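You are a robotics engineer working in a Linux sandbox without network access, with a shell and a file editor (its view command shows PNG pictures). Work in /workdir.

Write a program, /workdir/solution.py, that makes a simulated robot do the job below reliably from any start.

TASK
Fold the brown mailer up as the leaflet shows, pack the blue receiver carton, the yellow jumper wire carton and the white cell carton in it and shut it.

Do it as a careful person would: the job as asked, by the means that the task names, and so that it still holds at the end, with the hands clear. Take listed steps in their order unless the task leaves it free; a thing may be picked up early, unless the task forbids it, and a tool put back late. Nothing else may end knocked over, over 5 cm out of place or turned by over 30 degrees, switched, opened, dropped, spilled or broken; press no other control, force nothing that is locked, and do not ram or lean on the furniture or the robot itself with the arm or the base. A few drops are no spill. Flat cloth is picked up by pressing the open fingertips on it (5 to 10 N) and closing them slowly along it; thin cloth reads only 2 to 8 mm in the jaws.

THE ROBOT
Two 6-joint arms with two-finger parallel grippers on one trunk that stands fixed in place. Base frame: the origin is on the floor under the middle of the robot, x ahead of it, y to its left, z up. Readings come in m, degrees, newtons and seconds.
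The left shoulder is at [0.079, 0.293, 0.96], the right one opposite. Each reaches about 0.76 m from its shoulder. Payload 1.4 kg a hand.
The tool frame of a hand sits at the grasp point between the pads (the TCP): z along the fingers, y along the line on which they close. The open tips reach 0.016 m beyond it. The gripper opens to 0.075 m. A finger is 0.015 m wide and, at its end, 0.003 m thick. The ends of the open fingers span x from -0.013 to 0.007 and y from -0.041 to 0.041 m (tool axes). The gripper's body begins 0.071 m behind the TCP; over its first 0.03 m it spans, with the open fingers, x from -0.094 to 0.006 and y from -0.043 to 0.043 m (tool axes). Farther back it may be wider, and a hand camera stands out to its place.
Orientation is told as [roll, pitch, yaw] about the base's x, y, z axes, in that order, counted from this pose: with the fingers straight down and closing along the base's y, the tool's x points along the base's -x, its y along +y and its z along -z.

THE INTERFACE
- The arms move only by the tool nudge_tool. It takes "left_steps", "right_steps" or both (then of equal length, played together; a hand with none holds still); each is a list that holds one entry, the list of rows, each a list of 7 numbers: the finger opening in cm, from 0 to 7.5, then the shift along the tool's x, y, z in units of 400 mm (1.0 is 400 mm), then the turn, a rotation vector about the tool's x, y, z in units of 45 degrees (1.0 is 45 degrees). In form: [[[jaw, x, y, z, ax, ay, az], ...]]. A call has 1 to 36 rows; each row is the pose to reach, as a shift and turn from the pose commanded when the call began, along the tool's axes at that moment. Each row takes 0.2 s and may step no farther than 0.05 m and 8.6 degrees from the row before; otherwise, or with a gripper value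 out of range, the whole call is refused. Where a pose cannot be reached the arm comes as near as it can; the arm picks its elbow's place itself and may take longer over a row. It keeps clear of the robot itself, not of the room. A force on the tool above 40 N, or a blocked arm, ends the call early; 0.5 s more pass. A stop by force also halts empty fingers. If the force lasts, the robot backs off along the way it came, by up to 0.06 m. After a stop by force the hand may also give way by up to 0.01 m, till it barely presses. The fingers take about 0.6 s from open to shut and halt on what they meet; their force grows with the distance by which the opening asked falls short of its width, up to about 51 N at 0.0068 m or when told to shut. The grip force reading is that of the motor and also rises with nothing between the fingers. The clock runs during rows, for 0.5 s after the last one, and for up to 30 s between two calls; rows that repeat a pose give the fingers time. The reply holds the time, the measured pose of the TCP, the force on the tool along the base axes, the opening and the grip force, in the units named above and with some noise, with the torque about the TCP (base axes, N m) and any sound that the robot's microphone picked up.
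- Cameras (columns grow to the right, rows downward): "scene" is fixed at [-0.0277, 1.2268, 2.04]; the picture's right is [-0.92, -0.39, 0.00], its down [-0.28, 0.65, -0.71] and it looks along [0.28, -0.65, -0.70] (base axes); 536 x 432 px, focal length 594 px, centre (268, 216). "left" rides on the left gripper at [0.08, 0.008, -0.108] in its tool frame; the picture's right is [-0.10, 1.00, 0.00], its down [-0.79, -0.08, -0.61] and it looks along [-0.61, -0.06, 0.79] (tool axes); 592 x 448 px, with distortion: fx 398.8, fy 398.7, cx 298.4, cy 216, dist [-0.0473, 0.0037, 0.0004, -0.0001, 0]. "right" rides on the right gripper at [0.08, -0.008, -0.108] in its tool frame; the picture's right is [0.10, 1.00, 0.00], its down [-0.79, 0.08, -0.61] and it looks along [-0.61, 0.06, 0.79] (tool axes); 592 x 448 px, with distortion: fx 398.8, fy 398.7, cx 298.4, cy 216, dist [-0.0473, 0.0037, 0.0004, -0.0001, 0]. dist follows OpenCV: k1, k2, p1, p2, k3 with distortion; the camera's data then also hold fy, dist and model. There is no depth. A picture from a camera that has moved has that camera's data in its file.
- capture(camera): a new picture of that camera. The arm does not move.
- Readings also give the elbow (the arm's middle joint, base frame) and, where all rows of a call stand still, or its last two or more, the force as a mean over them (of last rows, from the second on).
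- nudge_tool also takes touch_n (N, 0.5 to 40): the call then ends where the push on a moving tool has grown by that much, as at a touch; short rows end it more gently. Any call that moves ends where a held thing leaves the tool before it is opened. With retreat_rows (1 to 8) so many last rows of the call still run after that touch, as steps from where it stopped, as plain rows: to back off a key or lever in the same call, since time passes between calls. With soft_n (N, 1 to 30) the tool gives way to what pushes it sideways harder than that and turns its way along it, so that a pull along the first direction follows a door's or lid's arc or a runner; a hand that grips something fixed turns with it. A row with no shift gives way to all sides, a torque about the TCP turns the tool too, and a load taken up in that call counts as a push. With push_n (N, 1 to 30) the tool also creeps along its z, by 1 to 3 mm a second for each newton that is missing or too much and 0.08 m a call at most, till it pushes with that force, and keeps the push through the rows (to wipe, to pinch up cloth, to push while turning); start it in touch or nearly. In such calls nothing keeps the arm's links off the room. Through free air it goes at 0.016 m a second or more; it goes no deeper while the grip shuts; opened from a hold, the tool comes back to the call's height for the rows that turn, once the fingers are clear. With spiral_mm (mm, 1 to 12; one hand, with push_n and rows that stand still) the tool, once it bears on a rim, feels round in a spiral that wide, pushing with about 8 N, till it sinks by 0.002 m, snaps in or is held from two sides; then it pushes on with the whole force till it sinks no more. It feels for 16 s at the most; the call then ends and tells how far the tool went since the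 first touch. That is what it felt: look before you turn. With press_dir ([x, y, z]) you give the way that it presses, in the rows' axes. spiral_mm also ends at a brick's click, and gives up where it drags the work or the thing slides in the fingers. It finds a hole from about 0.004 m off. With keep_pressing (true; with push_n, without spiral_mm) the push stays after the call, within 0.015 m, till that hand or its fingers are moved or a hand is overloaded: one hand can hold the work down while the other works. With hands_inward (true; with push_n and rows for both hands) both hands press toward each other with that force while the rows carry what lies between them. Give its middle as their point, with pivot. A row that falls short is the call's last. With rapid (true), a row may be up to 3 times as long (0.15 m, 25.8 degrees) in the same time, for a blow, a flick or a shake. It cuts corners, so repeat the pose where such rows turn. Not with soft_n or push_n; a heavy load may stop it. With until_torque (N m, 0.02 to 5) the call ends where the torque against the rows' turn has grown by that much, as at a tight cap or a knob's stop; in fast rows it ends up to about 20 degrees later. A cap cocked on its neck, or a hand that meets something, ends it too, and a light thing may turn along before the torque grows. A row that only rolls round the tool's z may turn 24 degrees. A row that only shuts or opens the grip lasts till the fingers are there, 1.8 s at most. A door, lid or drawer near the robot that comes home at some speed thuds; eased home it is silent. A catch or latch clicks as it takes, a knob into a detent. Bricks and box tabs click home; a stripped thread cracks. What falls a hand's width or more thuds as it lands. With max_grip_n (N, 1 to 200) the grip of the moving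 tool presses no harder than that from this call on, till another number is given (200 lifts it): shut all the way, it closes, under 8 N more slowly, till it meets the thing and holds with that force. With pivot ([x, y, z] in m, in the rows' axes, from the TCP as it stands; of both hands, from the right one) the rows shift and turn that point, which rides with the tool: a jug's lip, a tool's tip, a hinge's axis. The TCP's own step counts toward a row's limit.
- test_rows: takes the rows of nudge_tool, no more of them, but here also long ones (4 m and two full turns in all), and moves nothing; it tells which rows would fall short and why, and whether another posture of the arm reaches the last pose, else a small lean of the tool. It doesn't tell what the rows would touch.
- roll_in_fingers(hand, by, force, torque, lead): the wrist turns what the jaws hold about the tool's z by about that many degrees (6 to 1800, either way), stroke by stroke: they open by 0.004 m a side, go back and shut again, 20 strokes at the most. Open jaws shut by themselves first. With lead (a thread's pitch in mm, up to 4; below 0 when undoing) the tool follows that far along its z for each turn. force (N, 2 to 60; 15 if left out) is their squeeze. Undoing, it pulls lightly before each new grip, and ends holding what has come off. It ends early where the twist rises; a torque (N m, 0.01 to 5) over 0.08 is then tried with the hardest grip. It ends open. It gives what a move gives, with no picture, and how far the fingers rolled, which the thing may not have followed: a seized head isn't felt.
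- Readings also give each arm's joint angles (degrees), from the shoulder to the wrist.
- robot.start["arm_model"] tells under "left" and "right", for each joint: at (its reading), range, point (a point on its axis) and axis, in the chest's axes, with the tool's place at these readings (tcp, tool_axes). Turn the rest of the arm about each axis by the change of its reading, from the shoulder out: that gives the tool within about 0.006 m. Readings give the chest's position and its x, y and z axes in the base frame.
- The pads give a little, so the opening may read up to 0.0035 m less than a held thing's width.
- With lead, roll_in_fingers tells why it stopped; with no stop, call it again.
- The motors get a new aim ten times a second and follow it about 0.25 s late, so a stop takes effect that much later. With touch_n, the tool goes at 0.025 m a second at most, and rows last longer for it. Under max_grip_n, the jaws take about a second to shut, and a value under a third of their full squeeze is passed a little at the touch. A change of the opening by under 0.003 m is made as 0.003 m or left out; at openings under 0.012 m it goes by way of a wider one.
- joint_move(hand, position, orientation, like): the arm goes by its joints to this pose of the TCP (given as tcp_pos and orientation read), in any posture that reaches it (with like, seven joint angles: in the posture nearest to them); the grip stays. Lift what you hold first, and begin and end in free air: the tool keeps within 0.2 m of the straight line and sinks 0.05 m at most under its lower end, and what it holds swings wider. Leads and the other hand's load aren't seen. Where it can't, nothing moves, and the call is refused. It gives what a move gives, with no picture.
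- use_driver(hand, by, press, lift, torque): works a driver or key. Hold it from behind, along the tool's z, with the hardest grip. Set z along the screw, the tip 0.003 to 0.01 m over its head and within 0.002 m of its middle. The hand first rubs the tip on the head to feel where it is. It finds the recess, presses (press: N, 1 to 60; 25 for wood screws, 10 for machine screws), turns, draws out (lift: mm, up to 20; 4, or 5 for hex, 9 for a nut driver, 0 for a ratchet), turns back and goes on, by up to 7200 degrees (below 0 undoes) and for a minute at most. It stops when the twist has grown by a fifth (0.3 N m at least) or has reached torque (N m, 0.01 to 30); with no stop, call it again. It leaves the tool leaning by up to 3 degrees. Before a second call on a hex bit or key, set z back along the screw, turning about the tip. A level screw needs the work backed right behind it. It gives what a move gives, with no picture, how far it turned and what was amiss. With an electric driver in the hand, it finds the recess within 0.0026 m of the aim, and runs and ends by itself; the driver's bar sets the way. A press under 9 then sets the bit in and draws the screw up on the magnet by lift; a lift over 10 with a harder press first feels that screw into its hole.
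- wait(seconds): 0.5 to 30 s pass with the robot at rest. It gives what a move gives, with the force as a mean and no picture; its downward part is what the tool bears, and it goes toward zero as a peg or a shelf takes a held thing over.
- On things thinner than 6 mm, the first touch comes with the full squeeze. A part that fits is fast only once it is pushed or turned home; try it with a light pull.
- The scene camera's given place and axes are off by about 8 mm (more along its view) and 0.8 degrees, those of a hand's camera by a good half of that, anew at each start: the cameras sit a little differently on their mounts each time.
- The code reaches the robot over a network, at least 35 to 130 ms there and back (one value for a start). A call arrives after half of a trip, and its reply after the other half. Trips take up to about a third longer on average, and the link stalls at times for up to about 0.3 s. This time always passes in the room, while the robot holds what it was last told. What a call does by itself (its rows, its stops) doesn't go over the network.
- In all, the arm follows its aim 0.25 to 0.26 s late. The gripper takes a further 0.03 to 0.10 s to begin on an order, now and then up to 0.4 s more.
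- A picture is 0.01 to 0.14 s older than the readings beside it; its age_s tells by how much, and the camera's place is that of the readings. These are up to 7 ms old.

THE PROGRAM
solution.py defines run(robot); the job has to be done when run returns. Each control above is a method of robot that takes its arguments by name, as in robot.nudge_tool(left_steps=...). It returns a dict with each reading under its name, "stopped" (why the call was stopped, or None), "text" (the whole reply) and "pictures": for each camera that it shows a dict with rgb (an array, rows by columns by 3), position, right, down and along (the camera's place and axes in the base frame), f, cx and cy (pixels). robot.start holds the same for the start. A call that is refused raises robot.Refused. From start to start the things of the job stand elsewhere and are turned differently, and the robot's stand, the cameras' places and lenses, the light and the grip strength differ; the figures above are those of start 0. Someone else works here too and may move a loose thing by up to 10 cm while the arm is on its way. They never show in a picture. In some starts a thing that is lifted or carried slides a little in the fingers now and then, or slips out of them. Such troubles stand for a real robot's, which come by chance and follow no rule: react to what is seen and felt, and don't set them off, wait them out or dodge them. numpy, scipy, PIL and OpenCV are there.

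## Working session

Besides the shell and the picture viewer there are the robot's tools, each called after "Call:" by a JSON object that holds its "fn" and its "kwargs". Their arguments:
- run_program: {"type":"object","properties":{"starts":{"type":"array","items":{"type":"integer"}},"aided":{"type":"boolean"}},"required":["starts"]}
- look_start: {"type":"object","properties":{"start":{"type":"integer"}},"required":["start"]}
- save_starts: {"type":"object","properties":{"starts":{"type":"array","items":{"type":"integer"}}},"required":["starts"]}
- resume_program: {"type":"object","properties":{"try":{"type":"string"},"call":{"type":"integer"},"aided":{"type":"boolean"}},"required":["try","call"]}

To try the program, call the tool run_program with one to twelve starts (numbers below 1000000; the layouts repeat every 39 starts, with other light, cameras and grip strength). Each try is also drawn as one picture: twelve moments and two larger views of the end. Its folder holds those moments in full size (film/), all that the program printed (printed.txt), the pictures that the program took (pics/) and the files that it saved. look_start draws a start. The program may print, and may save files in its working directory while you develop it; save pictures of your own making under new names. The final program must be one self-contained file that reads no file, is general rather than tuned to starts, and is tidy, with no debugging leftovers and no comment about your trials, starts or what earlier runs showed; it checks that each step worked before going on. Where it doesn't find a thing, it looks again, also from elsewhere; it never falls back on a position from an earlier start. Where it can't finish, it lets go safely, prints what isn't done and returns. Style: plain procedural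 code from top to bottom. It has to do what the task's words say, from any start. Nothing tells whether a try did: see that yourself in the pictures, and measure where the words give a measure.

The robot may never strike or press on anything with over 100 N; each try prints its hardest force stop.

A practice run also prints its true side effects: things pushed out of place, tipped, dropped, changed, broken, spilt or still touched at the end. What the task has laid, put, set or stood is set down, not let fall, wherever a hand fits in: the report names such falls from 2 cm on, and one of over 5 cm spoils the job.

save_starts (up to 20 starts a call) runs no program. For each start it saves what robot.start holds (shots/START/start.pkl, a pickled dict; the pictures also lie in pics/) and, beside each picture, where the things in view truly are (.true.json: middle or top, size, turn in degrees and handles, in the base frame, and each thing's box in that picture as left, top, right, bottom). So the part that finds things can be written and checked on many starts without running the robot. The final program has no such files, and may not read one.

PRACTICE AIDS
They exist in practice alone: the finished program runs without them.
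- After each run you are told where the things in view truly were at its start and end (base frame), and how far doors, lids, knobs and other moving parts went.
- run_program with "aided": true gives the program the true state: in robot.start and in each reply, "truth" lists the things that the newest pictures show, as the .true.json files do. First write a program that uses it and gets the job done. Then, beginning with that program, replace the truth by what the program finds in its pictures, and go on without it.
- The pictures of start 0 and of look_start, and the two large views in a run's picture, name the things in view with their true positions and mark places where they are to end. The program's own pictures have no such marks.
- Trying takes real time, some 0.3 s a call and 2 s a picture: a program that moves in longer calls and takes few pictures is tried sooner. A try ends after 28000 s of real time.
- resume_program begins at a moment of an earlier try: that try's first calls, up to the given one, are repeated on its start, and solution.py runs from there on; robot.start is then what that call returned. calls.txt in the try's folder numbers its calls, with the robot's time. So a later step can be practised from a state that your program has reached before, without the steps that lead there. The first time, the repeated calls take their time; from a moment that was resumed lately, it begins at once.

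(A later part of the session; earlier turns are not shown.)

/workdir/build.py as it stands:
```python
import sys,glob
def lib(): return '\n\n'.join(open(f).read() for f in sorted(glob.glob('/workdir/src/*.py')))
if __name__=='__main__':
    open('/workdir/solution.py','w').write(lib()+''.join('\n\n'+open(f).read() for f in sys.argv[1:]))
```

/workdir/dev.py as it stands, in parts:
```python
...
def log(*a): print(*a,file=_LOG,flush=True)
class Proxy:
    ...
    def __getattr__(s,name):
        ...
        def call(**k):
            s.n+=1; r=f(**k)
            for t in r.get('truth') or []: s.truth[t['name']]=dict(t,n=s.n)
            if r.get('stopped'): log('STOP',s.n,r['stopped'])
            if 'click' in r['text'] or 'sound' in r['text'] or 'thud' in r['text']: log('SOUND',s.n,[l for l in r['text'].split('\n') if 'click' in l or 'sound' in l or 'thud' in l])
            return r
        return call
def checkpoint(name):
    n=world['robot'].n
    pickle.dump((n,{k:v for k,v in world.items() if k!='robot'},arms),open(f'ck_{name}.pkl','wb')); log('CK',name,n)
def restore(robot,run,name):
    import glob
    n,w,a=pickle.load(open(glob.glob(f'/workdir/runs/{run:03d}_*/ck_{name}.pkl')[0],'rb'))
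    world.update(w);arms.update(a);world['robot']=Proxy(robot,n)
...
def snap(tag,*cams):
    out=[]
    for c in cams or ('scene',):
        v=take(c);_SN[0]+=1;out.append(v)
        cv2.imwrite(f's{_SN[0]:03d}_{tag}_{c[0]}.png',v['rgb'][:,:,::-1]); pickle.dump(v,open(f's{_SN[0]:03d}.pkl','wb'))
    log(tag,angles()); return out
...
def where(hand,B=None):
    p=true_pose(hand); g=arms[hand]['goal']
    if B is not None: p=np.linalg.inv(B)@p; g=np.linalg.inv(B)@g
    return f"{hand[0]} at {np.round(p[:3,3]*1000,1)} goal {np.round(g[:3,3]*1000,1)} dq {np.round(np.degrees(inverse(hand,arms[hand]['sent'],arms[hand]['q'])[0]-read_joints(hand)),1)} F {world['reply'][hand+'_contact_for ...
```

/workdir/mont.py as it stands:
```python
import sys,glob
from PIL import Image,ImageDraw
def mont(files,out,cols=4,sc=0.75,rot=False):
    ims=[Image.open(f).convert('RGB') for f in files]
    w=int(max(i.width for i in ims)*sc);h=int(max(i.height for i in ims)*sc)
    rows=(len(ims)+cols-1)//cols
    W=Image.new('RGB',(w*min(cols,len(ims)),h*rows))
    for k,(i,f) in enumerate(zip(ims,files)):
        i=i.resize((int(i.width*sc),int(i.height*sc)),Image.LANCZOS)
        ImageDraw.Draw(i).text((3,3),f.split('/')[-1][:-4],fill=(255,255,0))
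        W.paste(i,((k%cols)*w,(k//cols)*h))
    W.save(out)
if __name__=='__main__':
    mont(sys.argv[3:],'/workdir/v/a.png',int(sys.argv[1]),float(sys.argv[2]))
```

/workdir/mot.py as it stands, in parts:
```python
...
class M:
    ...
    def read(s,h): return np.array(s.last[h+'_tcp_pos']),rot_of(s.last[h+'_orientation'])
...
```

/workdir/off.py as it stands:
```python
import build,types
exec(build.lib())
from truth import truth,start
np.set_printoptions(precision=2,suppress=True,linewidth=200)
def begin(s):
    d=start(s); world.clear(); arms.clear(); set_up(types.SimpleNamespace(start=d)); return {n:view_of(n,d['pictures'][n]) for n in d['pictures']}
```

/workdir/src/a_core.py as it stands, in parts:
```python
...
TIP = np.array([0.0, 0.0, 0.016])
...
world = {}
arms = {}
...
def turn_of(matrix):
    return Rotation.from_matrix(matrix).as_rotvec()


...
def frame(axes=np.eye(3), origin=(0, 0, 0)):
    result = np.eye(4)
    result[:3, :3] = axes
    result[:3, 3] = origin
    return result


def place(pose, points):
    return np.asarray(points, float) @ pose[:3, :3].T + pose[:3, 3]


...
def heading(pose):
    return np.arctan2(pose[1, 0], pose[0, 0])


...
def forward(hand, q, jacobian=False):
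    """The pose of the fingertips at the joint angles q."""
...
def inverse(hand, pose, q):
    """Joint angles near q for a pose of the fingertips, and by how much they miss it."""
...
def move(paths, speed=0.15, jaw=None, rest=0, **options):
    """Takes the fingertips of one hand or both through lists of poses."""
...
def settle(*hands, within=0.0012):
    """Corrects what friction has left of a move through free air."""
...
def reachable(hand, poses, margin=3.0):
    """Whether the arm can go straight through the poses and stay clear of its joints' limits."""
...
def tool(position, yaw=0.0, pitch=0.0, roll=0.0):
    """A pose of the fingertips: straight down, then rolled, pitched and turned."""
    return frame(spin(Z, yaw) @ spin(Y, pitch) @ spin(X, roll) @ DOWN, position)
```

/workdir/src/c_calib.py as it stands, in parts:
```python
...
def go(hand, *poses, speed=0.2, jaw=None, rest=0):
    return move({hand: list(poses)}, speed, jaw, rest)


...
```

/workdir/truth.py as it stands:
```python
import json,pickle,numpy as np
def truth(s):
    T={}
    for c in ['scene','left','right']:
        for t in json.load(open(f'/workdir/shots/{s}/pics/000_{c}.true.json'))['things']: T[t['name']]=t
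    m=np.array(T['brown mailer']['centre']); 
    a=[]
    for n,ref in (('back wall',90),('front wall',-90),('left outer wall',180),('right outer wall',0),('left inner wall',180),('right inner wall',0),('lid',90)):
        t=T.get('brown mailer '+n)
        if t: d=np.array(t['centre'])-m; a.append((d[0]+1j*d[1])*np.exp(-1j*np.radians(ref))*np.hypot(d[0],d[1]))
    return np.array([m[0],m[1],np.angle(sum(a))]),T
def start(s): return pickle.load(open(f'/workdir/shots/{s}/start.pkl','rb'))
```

Call:
{"fn": "run_program", "kwargs": {"starts": [2], "aided": true}}

```text
start 2: the program ran to its end; ended at 91 s after 61 calls; force stops 0; side effects: spares box is still touched; picture: runs/007_start2/film.png
truly, at the start (base frame, m): brown mailer middle [0.432, 0.118, 0.741], turned -93.0 degrees; blue receiver carton middle [0.301, -0.089, 0.748], turned 82.0 degrees; brown mailer inside top [0.436, 0.118, 0.743], turned -93.0 degrees; yellow jumper wire carton middle [0.376, -0.183, 0.748], turned 23.0 degrees; white cell carton middle [0.542, -0.108, 0.749], turned 130.0 degrees; brown mailer front wall middle [0.347, 0.122, 0.741], turned to 0.0 degrees (shut 90.0, open 0.0); brown mailer right inner wall middle [0.423, -0.073, 0.741], turned to 0.0 degrees (shut 90.0, open 0.0); brown mailer left front ear middle [0.354, 0.233, 0.741], turned to -0.0 degrees (shut 90.0, open 0.0); brown mailer right front ear middle [0.343, 0.011, 0.741], turned to -0.0 degrees (shut 90.0, open 0.0); brown mailer right wall top middle [0.424, -0.039, 0.741], turned to 0.0 degrees (shut 90.0, open 0.0); brown mailer left outer wall middle [0.438, 0.24, 0.741], turned to -0.0 degrees (shut 90.0, open 0.0); brown mailer right outer wall middle [0.426, -0.004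, 0.741], turned to -0.0 degrees (shut 90.0, open 0.0); brown mailer left wall top middle [0.44, 0.275, 0.741], turned to 0.0 degrees (shut 90.0, open 0.0); brown mailer back wall middle [0.518, 0.114, 0.741], turned to -0.0 degrees (shut 90.0, open 0.0); brown mailer left inner wall middle [0.442, 0.309, 0.741], turned to 0.0 degrees (shut 90.0, open 0.0); brown mailer right back ear middle [0.511, 0.003, 0.741], turned to 0.0 degrees (shut 90.0, open 0.0)
truly, at the end (base frame, m): brown mailer middle [0.432, 0.118, 0.741], turned -93.0 degrees; blue receiver carton middle [0.301, -0.089, 0.748], turned 82.0 degrees; brown mailer inside top [0.436, 0.118, 0.743], turned -93.0 degrees; yellow jumper wire carton middle [0.376, -0.183, 0.748], turned 23.0 degrees; white cell carton middle [0.542, -0.108, 0.749], turned 130.0 degrees; brown mailer left outer wall middle [0.438, 0.24, 0.741], turned to 0.0 degrees (shut 90.0, open 0.0); brown mailer back wall middle [0.518, 0.114, 0.741], turned to 0.0 degrees (shut 90.0, open 0.0); brown mailer front wall middle [0.347, 0.122, 0.741], turned to 0.0 degrees (shut 90.0, open 0.0); brown mailer left back ear middle [0.522, 0.225, 0.741], turned to 0.0 degrees (shut 90.0, open 0.0); brown mailer left front ear middle [0.354, 0.233, 0.741], turned to 0.0 degrees (shut 90.0, open 0.0); brown mailer left wall top middle [0.44, 0.275, 0.741], turned to -0.0 degrees (shut 90.0, open 0.0); brown mailer left inner wall middle [0.442, 0.309, 0.742], turned to -0.0 degrees (shut 90.0, open 0.0); brown mailer right outer wall middle [0.426, -0.004, 0.741], turned to 0.0 degrees (shut 90.0, open 0.0); brown mailer lid middle [0.601, 0.109, 0.742], turned to -0.0 degrees (shut 90.0, open 0.0); brown mailer left lid wing middle [0.607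, 0.212, 0.741], turned to 0.0 degrees (shut 90.0, open 0.0); brown mailer right back ear middle [0.511, 0.003, 0.742], turned to 0.0 degrees (shut 90.0, open 0.0)
truly, parts that move: brown mailer front wall turns from 90 (shut) to 0 (open) degrees: 0 at the start, 0 to 0 on the way, 0 at the end; brown mailer right inner wall turns from 90 (shut) to 0 (open) degrees: 0 at the start, 0 to 0 on the way, 0 at the end; brown mailer left front ear turns from 90 (shut) to 0 (open) degrees: -0 at the start, -0 to -0 on the way, 0 at the end; brown mailer right front ear turns from 90 (shut) to 0 (open) degrees: -0 at the start, -0 to -0 on the way, -0 at the end; brown mailer right wall top turns from 90 (shut) to 0 (open) degrees: 0 at the start, 0 to 0 on the way, 0 at the end; brown mailer left outer wall turns from 90 (shut) to 0 (open) degrees: -0 at the start, -0 to -0 on the way, 0 at the end; brown mailer right outer wall turns from 90 (shut) to 0 (open) degrees: -0 at the start, -0 to -0 on the way, 0 at the end; brown mailer left wall top turns from 90 (shut) to 0 (open) degrees: 0 at the start, 0 to 0 on the way, -0 at the end
```

```bash
cd /workdir; cat runs/007_start2/log.txt
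```

```text
left 6
right 11
[0.4253 0.1248 0.74  ] -91.70376338190502 1.1111930864515935
left [-0.9414 -1.3476  2.1683  0.7663  0.531   1.2379] [-1.5738  0.6966 -0.6206] [0.2128 1.5439 1.0982 1.387  1.1297 0.9726] [ 0.0005 -0.2247 -0.1684 -0.0829 -0.0291 -0.1392]
right [ 0.5272  0.5335 -0.5078  1.1278  0.0298  0.5   ] [-6.3609  2.7035  8.6537] [0.2881 1.3502 0.2417 1.2229 0.9755 0.9452] [-0.0836  0.4752 -1.5847  0.6534 -0.0196  0.0021]
CK cal 28
l at [-1.6  1.3 48.7] goal [ 0. -0. 50.] dq [ 0.6  1.2 -1.3  1.5 -0.   1.3] F [-6.8, 4.0, -0.5]
    l at [ 0.2  0.  49.3] goal [ 0. -0. 50.] dq [ 0.5 -1.4  0.8 -1.2  1.3  0.9] F [7.5, -3.2, 0.0]
l at [-101.7   -0.5   28.9] goal [-100.    0.   30.] dq [-0.1 -1.8  0.6 -1.2  0.9 -1. ] F [7.4, -2.2, -2.4]
    l at [-99.6   2.1  30.7] goal [-100.    0.   30.] dq [ 0.1 -1.3 -0.8  0.9 -0.7  0.4] F [-1.9, 0.8, -2.3]
l at [-100.9  -51.5   17.7] goal [-100.  -50.   20.] dq [ 0.4 -2.1  0.8 -1.4 -0.7  0.9] F [6.6, -0.8, -2.3]
    l at [-100.1  -49.8   20. ] goal [-100.  -50.   20.] dq [ 0.1 -1.6 -0.6  0.5  0.6  0.2] F [1.5, 0.1, -2.2]
l at [-99.9 -50.6   9.5] goal [-100.  -50.   10.] dq [ 0.1  1.4  0.7 -1.2  0.6  0.3] F [0.4, 0.5, 2.2]
    l at [-99.9 -50.6   9.5] goal [-100.  -50.   10.] dq [ 0.1  1.4  0.7 -1.2  0.6  0.3] F [0.4, 0.5, 2.2]
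l at [-93.  -45.4  11.1] goal [-95. -50.  10.] dq [ 0.   1.3 -0.8  0.   0.7  0.8] F [-5.3, 2.2, 2.9]
    l at [-95.3 -48.4  10.8] goal [-95. -50.  10.] dq [ 0.   0.5 -1.   0.6  0.3  0.5] F [-2.7, 1.6, 0.1]
l at [-204.9    0.6   10.8] goal [-200.   -0.   10.] dq [ 0.3  1.7 -1.7  1.8 -0.  -0.7] F [-6.6, 0.0, 1.0]
    l at [-199.9   -1.     9.4] goal [-200.   -0.   10.] dq [ 0.1 -1.1  0.6 -0.8 -0.6  0.5] F [6.5, 0.3, -1.3]
l at [-45.4   5.4   7.6] goal [-50.  -0.   6.] dq [-0.1  1.1  1.  -1.4 -0.2  0.7] F [-1.8, -1.5, 1.6]
l at [-45.7   3.3   4.4] goal [-50.  -0.   4.] dq [-0.1  1.3  0.8 -0.9 -0.2  0.7] F [1.0, -0.8, 2.7]
l at [-46.    3.1   4.1] goal [-50.  -0.   2.] dq [-0.1  1.6  1.2 -1.1 -0.3  0.7] F [-0.3, 1.2, 6.7]
l at [-46.    3.2   4. ] goal [-50.  -0.   0.] dq [-0.1  1.8  1.3 -1.4 -0.3  0.6] F [0.4, 0.4, 7.2]
l at [-45.9   3.4   3.6] goal [-50.  -0.  -3.] dq [-0.1  2.1  1.4 -1.9 -0.3  0.6] F [0.1, -0.2, 7.9]
l at [-46.1   3.4   3.3] goal [-50.  -0.  -6.] dq [-0.1  2.3  1.6 -2.4 -0.2  0.6] F [-1.5, 0.5, 8.9]
l at [-46.1   3.4   3.1] goal [-50.  -0. -10.] dq [-0.1  2.8  1.7 -3.  -0.2  0.6] F [1.3, -0.6, 9.8]
l at [-46.    3.3   2.8] goal [-50.  -0. -15.] dq [-0.1  3.4  1.8 -3.7 -0.2  0.6] F [-0.3, 0.7, 12.5]
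```

```bash
cd /workdir; python3 mont.py 3 0.6 $(ls runs/007_start2/pics/*right.png | sed -n 2,7p)
```

```text
(no output)
```

View /workdir/v/a.png

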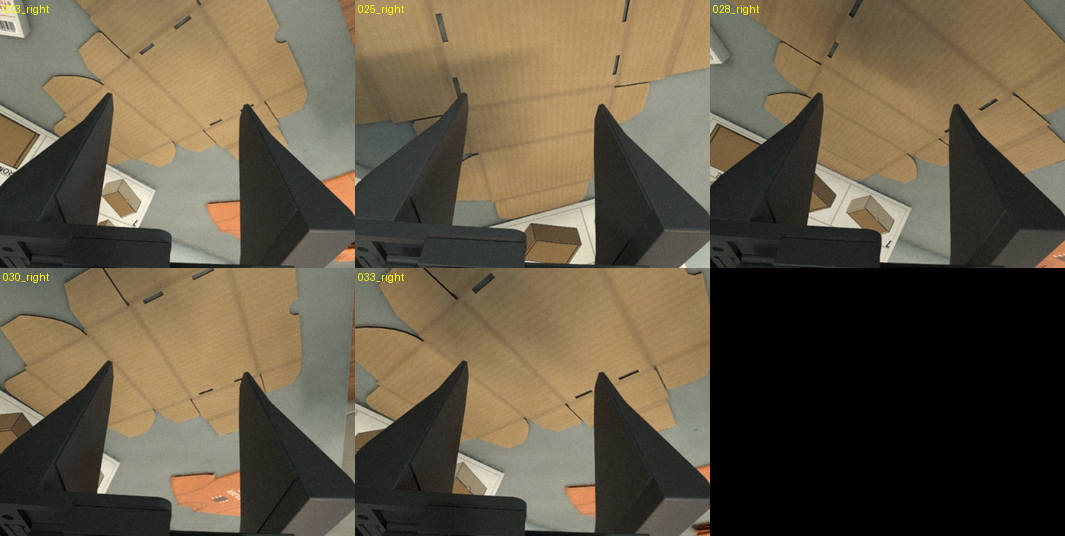

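```bash
cd /workdir; cat > e.py <<'E'
def run(robot):
    restore(robot,7,'cal'); B=world['box']; H=np.degrees(heading(B))+90
    hp=lambda z: tool(place(B,(0.05,0.03,z)),50,-35)
    go('right',hp(0.06),hp(0.015),jaw=0.0,rest=2); go('right',hp(-0.012),speed=0.04,rest=2); log(where('right',B))
    L=lambda y,z: tool(place(B,(-0.04,y,z)),H-90)
    log(reachable('left',[L(-0.13,0.06),L(-0.13,0)]))
    go('left',L(-0.128,0.06),L(-0.128,0.01),jaw=0.0,rest=2); settle('left'); go('left',L(-0.128,-0.001),speed=0.03,rest=1); log(where('left',B))
    go('left',L(-0.108,0.0),speed=0.03,rest=1); log(where('left',B)); snap('touch','left','right')
    checkpoint('touch')
    arc=lambda a,r: L(-0.054-r*np.cos(np.radians(a)),r*np.sin(np.radians(a)))
    for a in (5,10,20,30,45,60):
        go('left',arc(a,0.054),speed=0.03,rest=1); log(where('left',B)); snap(f'a{a}','right')
    go('left',L(-0.14,0.07),speed=0.05,rest=4); snap('rel','right','scene')
E
python3 build.py dev.py e.py
cat > last.sh <<'E'
#!/bin/bash
# usage: last.sh [cols scale [glob]]
d=$(ls -d /workdir/runs/* | tail -1); echo $d; cat $d/log.txt | cut -c1-${W:-220} | tail -${N:-70}; tail -8 $d/printed.txt | cut -c1-200
[ -n "$1" ] && python3 /workdir/mont.py $1 $2 $(ls $d/${3:-s*.png})
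E
chmod +x last.sh
```

```text
(no output)
```

Call:
{"fn": "resume_program", "kwargs": {"try": "007_start2", "call": 28, "aided": true}}

```text
start 2: the program ran to its end; ended at 71 s after 26 calls; force stops 0; side effects: spares box is still touched; picture: runs/008_start2/film.png
truly, at the start (base frame, m): brown mailer middle [0.432, 0.118, 0.741], turned -93.0 degrees; blue receiver carton middle [0.301, -0.089, 0.748], turned 82.0 degrees; brown mailer inside top [0.436, 0.118, 0.743], turned -93.0 degrees; yellow jumper wire carton middle [0.376, -0.183, 0.748], turned 23.0 degrees; white cell carton middle [0.542, -0.108, 0.749], turned 130.0 degrees; brown mailer front wall middle [0.347, 0.122, 0.741], turned to 0.0 degrees (shut 90.0, open 0.0); brown mailer right inner wall middle [0.423, -0.073, 0.741], turned to 0.0 degrees (shut 90.0, open 0.0); brown mailer left front ear middle [0.354, 0.233, 0.741], turned to -0.0 degrees (shut 90.0, open 0.0); brown mailer right front ear middle [0.343, 0.011, 0.741], turned to -0.0 degrees (shut 90.0, open 0.0); brown mailer right wall top middle [0.424, -0.039, 0.741], turned to 0.0 degrees (shut 90.0, open 0.0); brown mailer left outer wall middle [0.438, 0.24, 0.741], turned to -0.0 degrees (shut 90.0, open 0.0); brown mailer right outer wall middle [0.426, -0.004, 0.741], turned to -0.0 degrees (shut 90.0, open 0.0); brown mailer left wall top middle [0.44, 0.275, 0.741], turned to 0.0 degrees (shut 90.0, open 0.0); brown mailer back wall middle [0.518, 0.114, 0.741], turned to -0.0 degrees (shut 90.0, open 0.0); brown mailer left inner wall middle [0.442, 0.309, 0.741], turned to 0.0 degrees (shut 90.0, open 0.0); brown mailer right back ear middle [0.511, 0.003, 0.741], turned to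 0.0 degrees (shut 90.0, open 0.0)
truly, at the end (base frame, m): brown mailer middle [0.433, 0.119, 0.741], turned -93.0 degrees; brown mailer inside top [0.437, 0.119, 0.743], turned -93.0 degrees; yellow jumper wire carton middle [0.376, -0.183, 0.748], turned 23.0 degrees; brown mailer back wall middle [0.519, 0.115, 0.741], turned to 0.0 degrees (shut 90.0, open 0.0); brown mailer right back ear middle [0.512, 0.004, 0.741], turned to 0.0 degrees (shut 90.0, open 0.0); brown mailer right outer wall middle [0.427, -0.003, 0.741], turned to 0.0 degrees (shut 90.0, open 0.0); brown mailer front wall middle [0.348, 0.123, 0.742], turned to -0.0 degrees (shut 90.0, open 0.0); brown mailer right wall top middle [0.425, -0.038, 0.742], turned to -0.0 degrees (shut 90.0, open 0.0); brown mailer left front ear middle [0.355, 0.234, 0.742], turned to -0.0 degrees (shut 90.0, open 0.0); brown mailer right front ear middle [0.344, 0.012, 0.742], turned to 0.0 degrees (shut 90.0, open 0.0); brown mailer lid middle [0.602, 0.111, 0.742], turned to -0.0 degrees (shut 90.0, open 0.0); brown mailer right lid wing middle [0.597, 0.008, 0.742], turned to 0.0 degrees (shut 90.0, open 0.0); brown mailer right inner wall middle [0.424, -0.072, 0.742], turned to -0.0 degrees (shut 90.0, open 0.0); brown mailer left back ear middle [0.523, 0.226, 0.742], turned to 0.0 degrees (shut 90.0, open 0.0); brown mailer left outer wall middle [0.439, 0.241, 0.742], turned to 0.0 degrees (shut 90.0, open 0.0); brown mailer left lid wing middle [0.608, 0.213, 0.742], turned to 0.0 degrees (shut 90.0, open 0.0)
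truly, parts that move: brown mailer front wall turns from 90 (shut) to 0 (open) degrees: 0 at the start, 0 to 0 on the way, -0 at the end; brown mailer right inner wall turns from 90 (shut) to 0 (open) degrees: 0 at the start, 0 to 0 on the way, -0 at the end; brown mailer left front ear turns from 90 (shut) to 0 (open) degrees: -0 at the start, -0 to -0 on the way, -0 at the end; brown mailer right front ear turns from 90 (shut) to 0 (open) degrees: -0 at the start, -0 to -0 on the way, 0 at the end; brown mailer right wall top turns from 90 (shut) to 0 (open) degrees: 0 at the start, 0 to 0 on the way, -0 at the end; brown mailer left outer wall turns from 90 (shut) to 0 (open) degrees: -0 at the start, -0 to -0 on the way, 0 at the end; brown mailer right outer wall turns from 90 (shut) to 0 (open) degrees: -0 at the start, -0 to -0 on the way, 0 at the end; brown mailer left wall top turns from 90 (shut) to 0 (open) degrees: 0 at the start, 0 to 0 on the way, 0 at the end
```

```bash
cd /workdir; ./last.sh 3 0.8 's00[1-46]*.png'
```

```text
/workdir/runs/008_start2
r at [39.6 40.8  7.1] goal [ 50.  30. -12.] dq [ 0.2  2.7  1.1 -1.6 -0.6 -0.8] F [-0.5, -0.6, 5.7]
True
l at [ -39.8 -123.8   12.7] goal [ -40. -128.   -1.] dq [ 0.5  5.4 -0.6 -1.2  1.4 -1.2] F [-4.7, 0.7, -0.3]
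l at [ -39.8 -123.7   12.8] goal [ -40. -108.    0.] dq [-1.6  7.7 -7.3  3.8  1.4 -3.3] F [-3.6, 1.5, -0.3]
touch  | [0.433, 0.119, 0.741] -93.0 t0
CK touch 39
l at [ -37.5 -120.1   14.3] goal [ -40.  -107.8    4.7] dq [-1.6  3.7 -6.9  4.7  1.4 -3.3] F [-1.9, 1.4, 0.3]
a5  | [0.433, 0.119, 0.741] -93.0 t0
l at [ -37.5 -119.9   14.4] goal [ -40.  -107.2    9.4] dq [-1.7  3.  -7.2  5.7  1.4 -3.4] F [-3.6, 1.6, -0.6]
a10  | [0.433, 0.119, 0.741] -93.0 t0
l at [ -37.5 -119.8   14.4] goal [ -40.  -104.7   18.5] dq [-1.9  1.8 -8.2  8.   1.4 -3.6] F [-3.6, 0.4, -1.4]
a20  | [0.433, 0.119, 0.741] -93.0 t0
l at [ -37.4 -119.6   14.5] goal [ -40.  -100.8   27. ] dq [-2.3  1.  -9.5 10.1  1.4 -4. ] F [-3.3, 1.1, 0.4]
a30  | [0.433, 0.119, 0.741] -93.0 t0
l at [ -37.4 -119.4   14.6] goal [-40.  -92.2  38.2] dq [ -3.1   0.5 -12.1  13.2   1.4  -4.8] F [-2.8, 0.6, 0.0]
a45  | [0.433, 0.119, 0.741] -93.0 t0
l at [ -37.3 -119.2   14.6] goal [-40.  -81.   46.8] dq [ -4.    4.  -15.3  16.    1.4  -5.8] F [-3.4, 0.7, -1.3]
a60  | [0.433, 0.119, 0.741] -93.0 t0
rel  | [0.433, 0.119, 0.741] -93.0 t0
```

View /workdir/v/a.png

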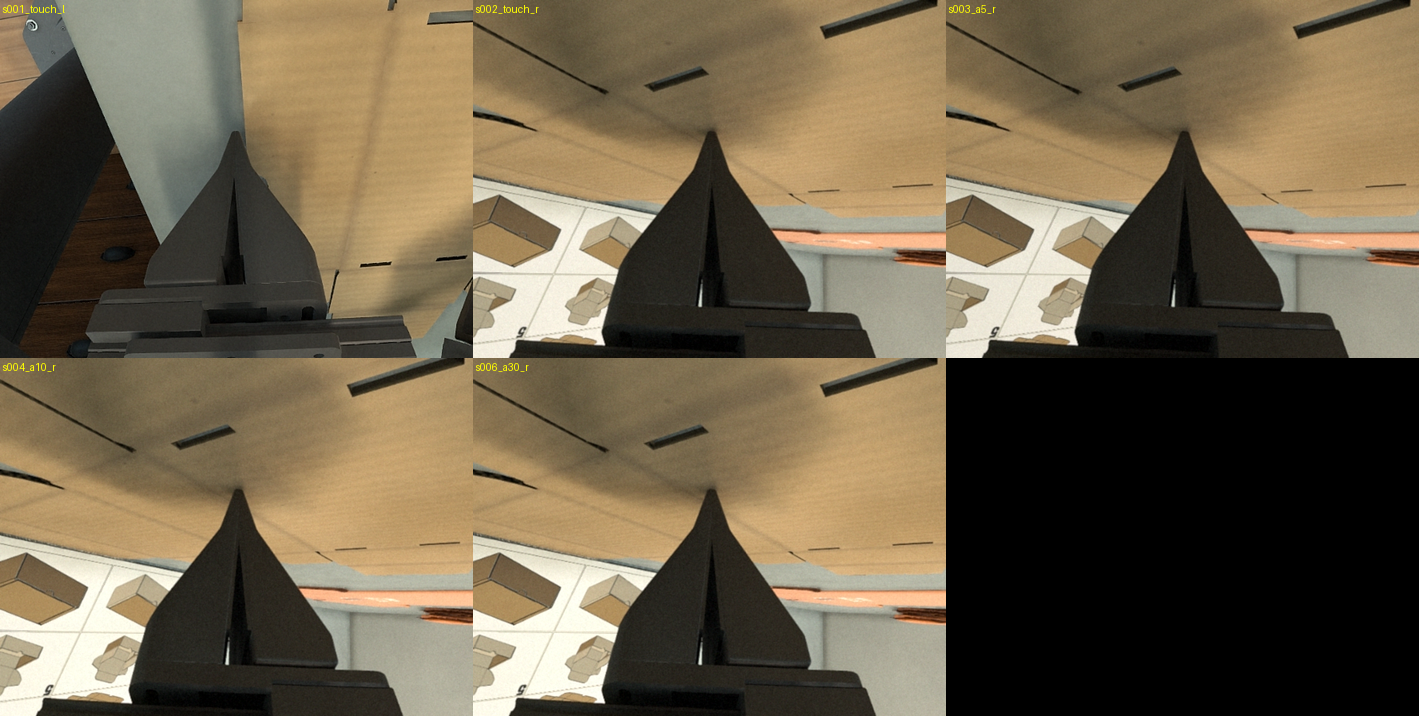

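```bash
cd /workdir; python3 - <<'E'
s=open('/workdir/dev.py').read()
a=s.index("            if r.get('stopped')");b=s.index("            return r\n")
s=s[:a]+'''            x=[l for l in r['text'].split('\\n') if not l.startswith(('time_s','left_','right_','chest','taken','left joints allow','right joints allow'))]
            if (x or r.get('stopped')) and name!='test_rows': log('  !',s.n,r.get('stopped') or '',' / '.join(x)[:300])
'''+s[b:]
open('/workdir/dev.py','w').write(s)
E
cat > e.py <<'E'
def run(robot):
    restore(robot,8,'touch'); B=world['box']; H=np.degrees(heading(B))+90
    L=lambda y,z: tool(place(B,(-0.04,y,z)),H-90)
    go('left',L(-0.11,0.01),rest=1); log(world['reply']['text'])
    go('left',L(-0.14,0.04),rest=1); log(where('left',B)); snap('x','scene')
E
python3 build.py dev.py e.py
```

```text
(no output)
```

Call:
{"fn": "resume_program", "kwargs": {"try": "008_start2", "call": 39, "aided": true}}

```text
start 2: the program ran to its end; ended at 64 s after 3 calls; force stops 0; side effects: spares box is still touched; picture: runs/009_start2/film.png
truly, at the start (base frame, m): brown mailer middle [0.432, 0.118, 0.741], turned -93.0 degrees; blue receiver carton middle [0.301, -0.089, 0.748], turned 82.0 degrees; brown mailer inside top [0.436, 0.118, 0.743], turned -93.0 degrees; yellow jumper wire carton middle [0.376, -0.183, 0.748], turned 23.0 degrees; white cell carton middle [0.542, -0.108, 0.749], turned 130.0 degrees; brown mailer front wall middle [0.347, 0.122, 0.741], turned to 0.0 degrees (shut 90.0, open 0.0); brown mailer right inner wall middle [0.423, -0.073, 0.741], turned to 0.0 degrees (shut 90.0, open 0.0); brown mailer left front ear middle [0.354, 0.233, 0.741], turned to -0.0 degrees (shut 90.0, open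 0.0); brown mailer right front ear middle [0.343, 0.011, 0.741], turned to -0.0 degrees (shut 90.0, open 0.0); brown mailer right wall top middle [0.424, -0.039, 0.741], turned to 0.0 degrees (shut 90.0, open 0.0); brown mailer left outer wall middle [0.438, 0.24, 0.741], turned to -0.0 degrees (shut 90.0, open 0.0); brown mailer right outer wall middle [0.426, -0.004, 0.741], turned to -0.0 degrees (shut 90.0, open 0.0); brown mailer left wall top middle [0.44, 0.275, 0.741], turned to 0.0 degrees (shut 90.0, open 0.0); brown mailer back wall middle [0.518, 0.114, 0.741], turned to -0.0 degrees (shut 90.0, open 0.0); brown mailer left inner wall middle [0.442, 0.309, 0.741], turned to 0.0 degrees (shut 90.0, open 0.0); brown mailer right back ear middle [0.511, 0.003, 0.741], turned to 0.0 degrees (shut 90.0, open 0.0)
truly, at the end (base frame, m): brown mailer middle [0.433, 0.119, 0.741], turned -93.0 degrees; blue receiver carton middle [0.301, -0.089, 0.748], turned 82.0 degrees; brown mailer inside top [0.437, 0.119, 0.743], turned -93.0 degrees; brown mailer back wall middle [0.519, 0.115, 0.741], turned to 0.0 degrees (shut 90.0, open 0.0); brown mailer right back ear middle [0.511, 0.004, 0.741], turned to 0.0 degrees (shut 90.0, open 0.0); brown mailer right outer wall middle [0.427, -0.004, 0.741], turned to 0.0 degrees (shut 90.0, open 0.0); brown mailer front wall middle [0.348, 0.123, 0.742], turned to -0.0 degrees (shut 90.0, open 0.0); brown mailer right wall top middle [0.425, -0.038, 0.742], turned to -0.0 degrees (shut 90.0, open 0.0); brown mailer left front ear middle [0.354, 0.234, 0.742], turned to -0.0 degrees (shut 90.0, open 0.0); brown mailer right front ear middle [0.343, 0.012, 0.742], turned to 0.0 degrees (shut 90.0, open 0.0); brown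 mailer lid middle [0.602, 0.11, 0.742], turned to -0.0 degrees (shut 90.0, open 0.0); brown mailer right lid wing middle [0.597, 0.008, 0.742], turned to 0.0 degrees (shut 90.0, open 0.0); brown mailer right inner wall middle [0.423, -0.073, 0.742], turned to -0.0 degrees (shut 90.0, open 0.0); brown mailer left back ear middle [0.523, 0.226, 0.742], turned to 0.0 degrees (shut 90.0, open 0.0); brown mailer left outer wall middle [0.439, 0.241, 0.742], turned to 0.0 degrees (shut 90.0, open 0.0); brown mailer left lid wing middle [0.608, 0.213, 0.742], turned to 0.0 degrees (shut 90.0, open 0.0)
truly, parts that move: brown mailer front wall turns from 90 (shut) to 0 (open) degrees: 0 at the start, 0 to 0 on the way, -0 at the end; brown mailer right inner wall turns from 90 (shut) to 0 (open) degrees: 0 at the start, 0 to 0 on the way, -0 at the end; brown mailer left front ear turns from 90 (shut) to 0 (open) degrees: -0 at the start, -0 to -0 on the way, -0 at the end; brown mailer right front ear turns from 90 (shut) to 0 (open) degrees: -0 at the start, -0 to -0 on the way, 0 at the end; brown mailer right wall top turns from 90 (shut) to 0 (open) degrees: 0 at the start, 0 to 0 on the way, -0 at the end; brown mailer left outer wall turns from 90 (shut) to 0 (open) degrees: -0 at the start, -0 to -0 on the way, 0 at the end; brown mailer right outer wall turns from 90 (shut) to 0 (open) degrees: -0 at the start, -0 to -0 on the way, 0 at the end; brown mailer left wall top turns from 90 (shut) to 0 (open) degrees: 0 at the start, 0 to 0 on the way, 0 at the end
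```

```bash
cd /workdir; ./last.sh 1 1.6 | cut -c1-400; cat $(ls -d runs/* | tail -1)/calls.txt | tail -5
```

```text
/workdir/runs/009_start2
time_s: 62.7
left_tcp_pos: [0.3187, 0.1481, 0.7858]
left_orientation: [5.6, -4.7, -93.1]
left_contact_force: [0.4, -0.4, -2.6]
left_ft_torque: [-0.09, -0.13, -0.05]
left_grip_width: 0.0
left_grip_force: 42.4
left_joint angles: [37.0, 20.9, 0.0, 128.0, 23.8, 89.3, -55.9]
left_elbow: [0.151, 0.231, 1.2071]
right_tcp_pos: [0.4648, 0.0749, 0.7637]
right_orientation: [-1.2, -38.5, 50.9]
right_contact_force: [-2.2, -1.1, 8.2]
right_ft_torque: [-0.09, 0.13, -0.08]
right_grip_width: 0.0
right_grip_force: 46.0
right_joint angles: [42.0, 52.3, 0.0, 85.8, 3.6, 85.7, -7.0]
right_elbow: [0.23, -0.1471, 1.122]
left joints allow a turn about the tool's z of: [60.0, -180.0]
chest position: [-0.0001, -0.0001, 0.9598]
chest axes: [[1.0, 0.0, 0.0002], [0.0, 1.0, 0.0001], [-0.0002, -0.0001, 1.0]]
l at [ -35.8 -149.2   55.7] goal [ -40. -140.   40.] dq [-1.3  6.6 -5.   4.7  1.4 -2.1] F [4.8, -2.7, -2.0]
x  | [0.433, 0.119, 0.741] -93.0 t0
38 61.5 s capture
39 61.6 s capture
40 62.7 s nudge_tool
41 63.9 s nudge_tool
42 64.1 s capture
```

View /workdir/v/a.png

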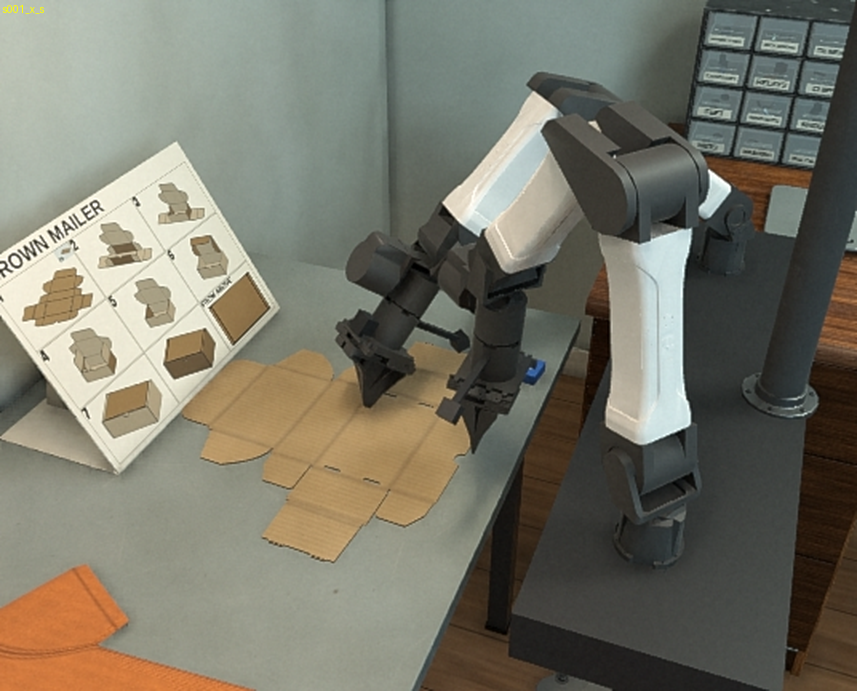

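```bash
cd /workdir; cat >> dev.py <<'E'
def test(paths):
    to_tcp=frame(origin=-TIP);steps={}
    for hand,poses in paths.items():
        back=np.linalg.inv(arms[hand]['sent']@to_tcp);rows=[]
        for pose in poses:
            q=inverse(hand,pose,arms[hand]['q'])[0]; step=back@forward(hand,q-arms[hand]['offset'])@to_tcp
            rows.append(np.r_[100*arms[hand]['jaw'],step[:3,3]/0.4,turn_of(step[:3,:3])/np.radians(45)].tolist())
        steps[hand+'_steps']=[rows]
    return world['robot'].test_rows(**steps)['text']
E
cat > e.py <<'E'
def run(robot):
    restore(robot,7,'cal'); B=world['box']; H=np.degrees(heading(B))+90
    move({'left':[tool((0.40,0.22,0.80),-90)],'right':[tool((0.40,-0.14,0.80),90)]},0.2,jaw=0.0,rest=3)
    for yl,pl,rl,yr,pr,rr in ((-90,0,0,90,0,0),(-90,-25,0,90,-25,0),(-90,-45,0,90,-45,0),(0,0,0,0,0,0),(0,0,-20,0,0,20),(0,0,-35,0,0,35),(-45,-20,0,45,-20,0),(60,0,0,-60,0,0),(60,15,-10,-60,15,10)):
        move({'left':[tool((0.40,0.18,0.80),yl,pl,rl)],'right':[tool((0.40,-0.18,0.80),yr,pr,rr)]},0.2,jaw=0.0,rest=1)
        ds=np.arange(0.17,-0.001,-0.005)
        t=test({'left':[tool((0.40,d,0.80),yl,pl,rl) for d in ds],'right':[tool((0.40,-d,0.80),yr,pr,rr) for d in ds]})
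        log((yl,pl,rl),t[:330].replace('\n',' // '))
E
python3 build.py dev.py e.py
```

```text
(no output)
```

Call:
{"fn": "resume_program", "kwargs": {"try": "007_start2", "call": 28}}

```text
start 2: the program ran to its end; ended at 75 s after 19 calls; force stops 0; side effects: none; picture: runs/010_start2/film.png
truly, at the start (base frame, m): brown mailer middle [0.432, 0.118, 0.741], turned -93.0 degrees; blue receiver carton middle [0.301, -0.089, 0.748], turned 82.0 degrees; brown mailer inside top [0.436, 0.118, 0.743], turned -93.0 degrees; yellow jumper wire carton middle [0.376, -0.183, 0.748], turned 23.0 degrees; white cell carton middle [0.542, -0.108, 0.749], turned 130.0 degrees; brown mailer front wall middle [0.347, 0.122, 0.741], turned to 0.0 degrees (shut 90.0, open 0.0); brown mailer right inner wall middle [0.423, -0.073, 0.741], turned to 0.0 degrees (shut 90.0, open 0.0); brown mailer left front ear middle [0.354, 0.233, 0.741], turned to -0.0 degrees (shut 90.0, open 0.0); brown mailer right front ear middle [0.343, 0.011, 0.741], turned to -0.0 degrees (shut 90.0, open 0.0); brown mailer right wall top middle [0.424, -0.039, 0.741], turned to 0.0 degrees (shut 90.0, open 0.0); brown mailer left outer wall middle [0.438, 0.24, 0.741], turned to -0.0 degrees (shut 90.0, open 0.0); brown mailer right outer wall middle [0.426, -0.004, 0.741], turned to -0.0 degrees (shut 90.0, open 0.0); brown mailer left wall top middle [0.44, 0.275, 0.741], turned to 0.0 degrees (shut 90.0, open 0.0); brown mailer back wall middle [0.518, 0.114, 0.741], turned to -0.0 degrees (shut 90.0, open 0.0); brown mailer left inner wall middle [0.442, 0.309, 0.741], turned to 0.0 degrees (shut 90.0, open 0.0); brown mailer right back ear middle [0.511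, 0.003, 0.741], turned to 0.0 degrees (shut 90.0, open 0.0)
truly, at the end (base frame, m): brown mailer middle [0.432, 0.118, 0.741], turned -93.0 degrees; blue receiver carton middle [0.301, -0.089, 0.748], turned 82.0 degrees; yellow jumper wire carton middle [0.376, -0.183, 0.748], turned 23.0 degrees; white cell carton middle [0.542, -0.108, 0.749], turned 130.0 degrees; brown mailer left outer wall middle [0.438, 0.24, 0.741], turned to -0.0 degrees (shut 90.0, open 0.0); brown mailer left front ear middle [0.354, 0.233, 0.741], turned to -0.0 degrees (shut 90.0, open 0.0); brown mailer front wall middle [0.347, 0.122, 0.741], turned to 0.0 degrees (shut 90.0, open 0.0); brown mailer left wall top middle [0.44, 0.275, 0.741], turned to 0.0 degrees (shut 90.0, open 0.0); brown mailer right inner wall middle [0.423, -0.073, 0.741], turned to 0.0 degrees (shut 90.0, open 0.0); brown mailer left back ear middle [0.522, 0.225, 0.741], turned to 0.0 degrees (shut 90.0, open 0.0); brown mailer back wall middle [0.518, 0.114, 0.741], turned to -0.0 degrees (shut 90.0, open 0.0); brown mailer left inner wall middle [0.442, 0.309, 0.741], turned to 0.0 degrees (shut 90.0, open 0.0); brown mailer right wall top middle [0.424, -0.039, 0.741], turned to 0.0 degrees (shut 90.0, open 0.0); brown mailer right front ear middle [0.343, 0.011, 0.741], turned to -0.0 degrees (shut 90.0, open 0.0); brown mailer right outer wall middle [0.426, -0.004, 0.741], turned to -0.0 degrees (shut 90.0, open 0.0); brown mailer left lid wing middle [0.607, 0.212, 0.741], turned to 0.0 degrees (shut 90.0, open 0.0)
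truly, parts that move: brown mailer front wall turns from 90 (shut) to 0 (open) degrees: 0 at the start, 0 to 0 on the way, 0 at the end; brown mailer right inner wall turns from 90 (shut) to 0 (open) degrees: 0 at the start, 0 to 0 on the way, 0 at the end; brown mailer left front ear turns from 90 (shut) to 0 (open) degrees: -0 at the start, -0 to -0 on the way, -0 at the end; brown mailer right front ear turns from 90 (shut) to 0 (open) degrees: -0 at the start, -0 to -0 on the way, -0 at the end; brown mailer right wall top turns from 90 (shut) to 0 (open) degrees: 0 at the start, 0 to 0 on the way, 0 at the end; brown mailer left outer wall turns from 90 (shut) to 0 (open) degrees: -0 at the start, -0 to -0 on the way, -0 at the end; brown mailer right outer wall turns from 90 (shut) to 0 (open) degrees: -0 at the start, -0 to -0 on the way, -0 at the end; brown mailer left wall top turns from 90 (shut) to 0 (open) degrees: 0 at the start, 0 to 0 on the way, 0 at the end
```

```bash
cd /workdir; W=400 ./last.sh
```

```text
/workdir/runs/010_start2
(-90, 0, 0) every row is in reach
(-90, -25, 0) every row is in reach
(-90, -45, 0) every row is in reach
(0, 0, 0) every row is in reach
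(0, 0, -20) right hand would fall short: row 33 (row 33: the arm would meet the other arm; short by 0.005 m and 0.0 degrees; another posture of the arm reaches the last pose)
(0, 0, -35) every row is in reach
(-45, -20, 0) left hand would fall short: row 23 (row 23: the arm would meet the other arm; short by 0.005 m and 0.0 degrees; another posture of the arm reaches the last pose)
(60, 0, 0) every row is in reach
(60, 15, -10) every row is in reach
```

```bash
cd /workdir
cat > e.py <<'E'
def run(robot):
    restore(robot,7,'cal'); B=world['box']; H=np.degrees(heading(B))+90
    hp=lambda z: tool(place(B,(0.075,0.0,z)),60,-20)
    go('right',hp(0.06),hp(0.015),jaw=0.0,rest=2); go('right',hp(-0.012),speed=0.04,rest=2); log(where('right',B))
    L=lambda x,z: tool(place(B,(x,0,z)),H)
    go('left',L(-0.232,0.06),L(-0.232,0.01),jaw=0.0,rest=2); settle('left'); go('left',L(-0.232,-0.001),speed=0.03,rest=1); log(where('left',B))
    go('left',L(-0.212,0.0),speed=0.03,rest=1); log(where('left',B)); snap('touch','left')
    checkpoint('touch')
    arc=lambda a,r: L(-0.091-r*np.cos(np.radians(a)),r*np.sin(np.radians(a)))
    for a in (3,6,10,20,30):
        go('left',arc(a,0.121),speed=0.03,rest=1); log(where('left',B)); snap(f'a{a}','left')
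    go('left',L(-0.25,0.08),speed=0.05,rest=4); snap('rel','scene')
    L=lambda y,z: tool(place(B,(-0.07,y,z)),H)
    go('left',L(-0.132,0.08),L(-0.132,0.01),jaw=0.0,rest=2); settle('left'); go('left',L(-0.132,-0.001),speed=0.03,rest=1); log(where('left',B))
    go('left',L(-0.108,0.0),speed=0.03,rest=1); log(where('left',B)); snap('touch','left')
    arc=lambda a,r: L(-0.054-r*np.cos(np.radians(a)),r*np.sin(np.radians(a)))
    for a in (5,10,20,30,45,60):
        go('left',arc(a,0.054),speed=0.03,rest=1); log(where('left',B)); snap(f'a{a}','left')
    go('left',L(-0.14,0.07),speed=0.05,rest=4); snap('rel','scene')
E
python3 build.py dev.py e.py
```

```text
(no output)
```

Call:
{"fn": "resume_program", "kwargs": {"try": "007_start2", "call": 28, "aided": true}}

```text
start 2: the program ran to its end; ended at 92 s after 41 calls; force stops 0; side effects: spares box is still touched; picture: runs/011_start2/film.png
truly, at the start (base frame, m): brown mailer middle [0.432, 0.118, 0.741], turned -93.0 degrees; blue receiver carton middle [0.301, -0.089, 0.748], turned 82.0 degrees; brown mailer inside top [0.436, 0.118, 0.743], turned -93.0 degrees; yellow jumper wire carton middle [0.376, -0.183, 0.748], turned 23.0 degrees; white cell carton middle [0.542, -0.108, 0.749], turned 130.0 degrees; brown mailer front wall middle [0.347, 0.122, 0.741], turned to 0.0 degrees (shut 90.0, open 0.0); brown mailer right inner wall middle [0.423, -0.073, 0.741], turned to 0.0 degrees (shut 90.0, open 0.0); brown mailer left front ear middle [0.354, 0.233, 0.741], turned to -0.0 degrees (shut 90.0, open 0.0); brown mailer right front ear middle [0.343, 0.011, 0.741], turned to -0.0 degrees (shut 90.0, open 0.0); brown mailer right wall top middle [0.424, -0.039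, 0.741], turned to 0.0 degrees (shut 90.0, open 0.0); brown mailer left outer wall middle [0.438, 0.24, 0.741], turned to -0.0 degrees (shut 90.0, open 0.0); brown mailer right outer wall middle [0.426, -0.004, 0.741], turned to -0.0 degrees (shut 90.0, open 0.0); brown mailer left wall top middle [0.44, 0.275, 0.741], turned to 0.0 degrees (shut 90.0, open 0.0); brown mailer back wall middle [0.518, 0.114, 0.741], turned to -0.0 degrees (shut 90.0, open 0.0); brown mailer left inner wall middle [0.442, 0.309, 0.741], turned to 0.0 degrees (shut 90.0, open 0.0); brown mailer right back ear middle [0.511, 0.003, 0.741], turned to 0.0 degrees (shut 90.0, open 0.0)
truly, at the end (base frame, m): brown mailer middle [0.433, 0.119, 0.741], turned -93.0 degrees; blue receiver carton middle [0.301, -0.089, 0.748], turned 82.0 degrees; brown mailer inside top [0.437, 0.118, 0.743], turned -93.0 degrees; yellow jumper wire carton middle [0.376, -0.183, 0.748], turned 23.0 degrees; brown mailer right outer wall middle [0.426, -0.004, 0.741], turned to 0.0 degrees (shut 90.0, open 0.0); brown mailer right wall top middle [0.425, -0.038, 0.742], turned to -0.0 degrees (shut 90.0, open 0.0); brown mailer right back ear middle [0.511, 0.003, 0.741], turned to 0.0 degrees (shut 90.0, open 0.0); brown mailer right front ear middle [0.343, 0.012, 0.742], turned to 0.0 degrees (shut 90.0, open 0.0); brown mailer left front ear middle [0.355, 0.234, 0.742], turned to -0.0 degrees (shut 90.0, open 0.0); brown mailer back wall middle [0.519, 0.114, 0.741], turned to 0.0 degrees (shut 90.0, open 0.0); brown mailer right inner wall middle [0.423, -0.073, 0.742], turned to -0.0 degrees (shut 90.0, open 0.0); brown mailer front wall middle [0.348, 0.123, 0.742], turned to 1.3 degrees (shut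 90.0, open 0.0); brown mailer right lid wing middle [0.597, 0.007, 0.741], turned to 0.0 degrees (shut 90.0, open 0.0); brown mailer left outer wall middle [0.439, 0.241, 0.742], turned to 0.2 degrees (shut 90.0, open 0.0); brown mailer lid middle [0.602, 0.11, 0.742], turned to -0.0 degrees (shut 90.0, open 0.0); brown mailer left wall top middle [0.441, 0.276, 0.742], turned to 1.2 degrees (shut 90.0, open 0.0)
truly, parts that move: brown mailer front wall turns from 90 (shut) to 0 (open) degrees: 0 at the start, 0 to 1.4 on the way, 1.3 at the end; brown mailer right inner wall turns from 90 (shut) to 0 (open) degrees: 0 at the start, 0 to 0 on the way, -0 at the end; brown mailer left front ear turns from 90 (shut) to 0 (open) degrees: -0 at the start, -0 to -0 on the way, -0 at the end; brown mailer right front ear turns from 90 (shut) to 0 (open) degrees: -0 at the start, -0 to -0 on the way, 0 at the end; brown mailer right wall top turns from 90 (shut) to 0 (open) degrees: 0 at the start, 0 to 0 on the way, -0 at the end; brown mailer left outer wall turns from 90 (shut) to 0 (open) degrees: -0 at the start, -0 to 2.4 on the way, 0.2 at the end; brown mailer right outer wall turns from 90 (shut) to 0 (open) degrees: -0 at the start, -0 to -0 on the way, 0 at the end; brown mailer left wall top turns from 90 (shut) to 0 (open) degrees: 0 at the start, 0 to 1.2 on the way, 1.2 at the end
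```

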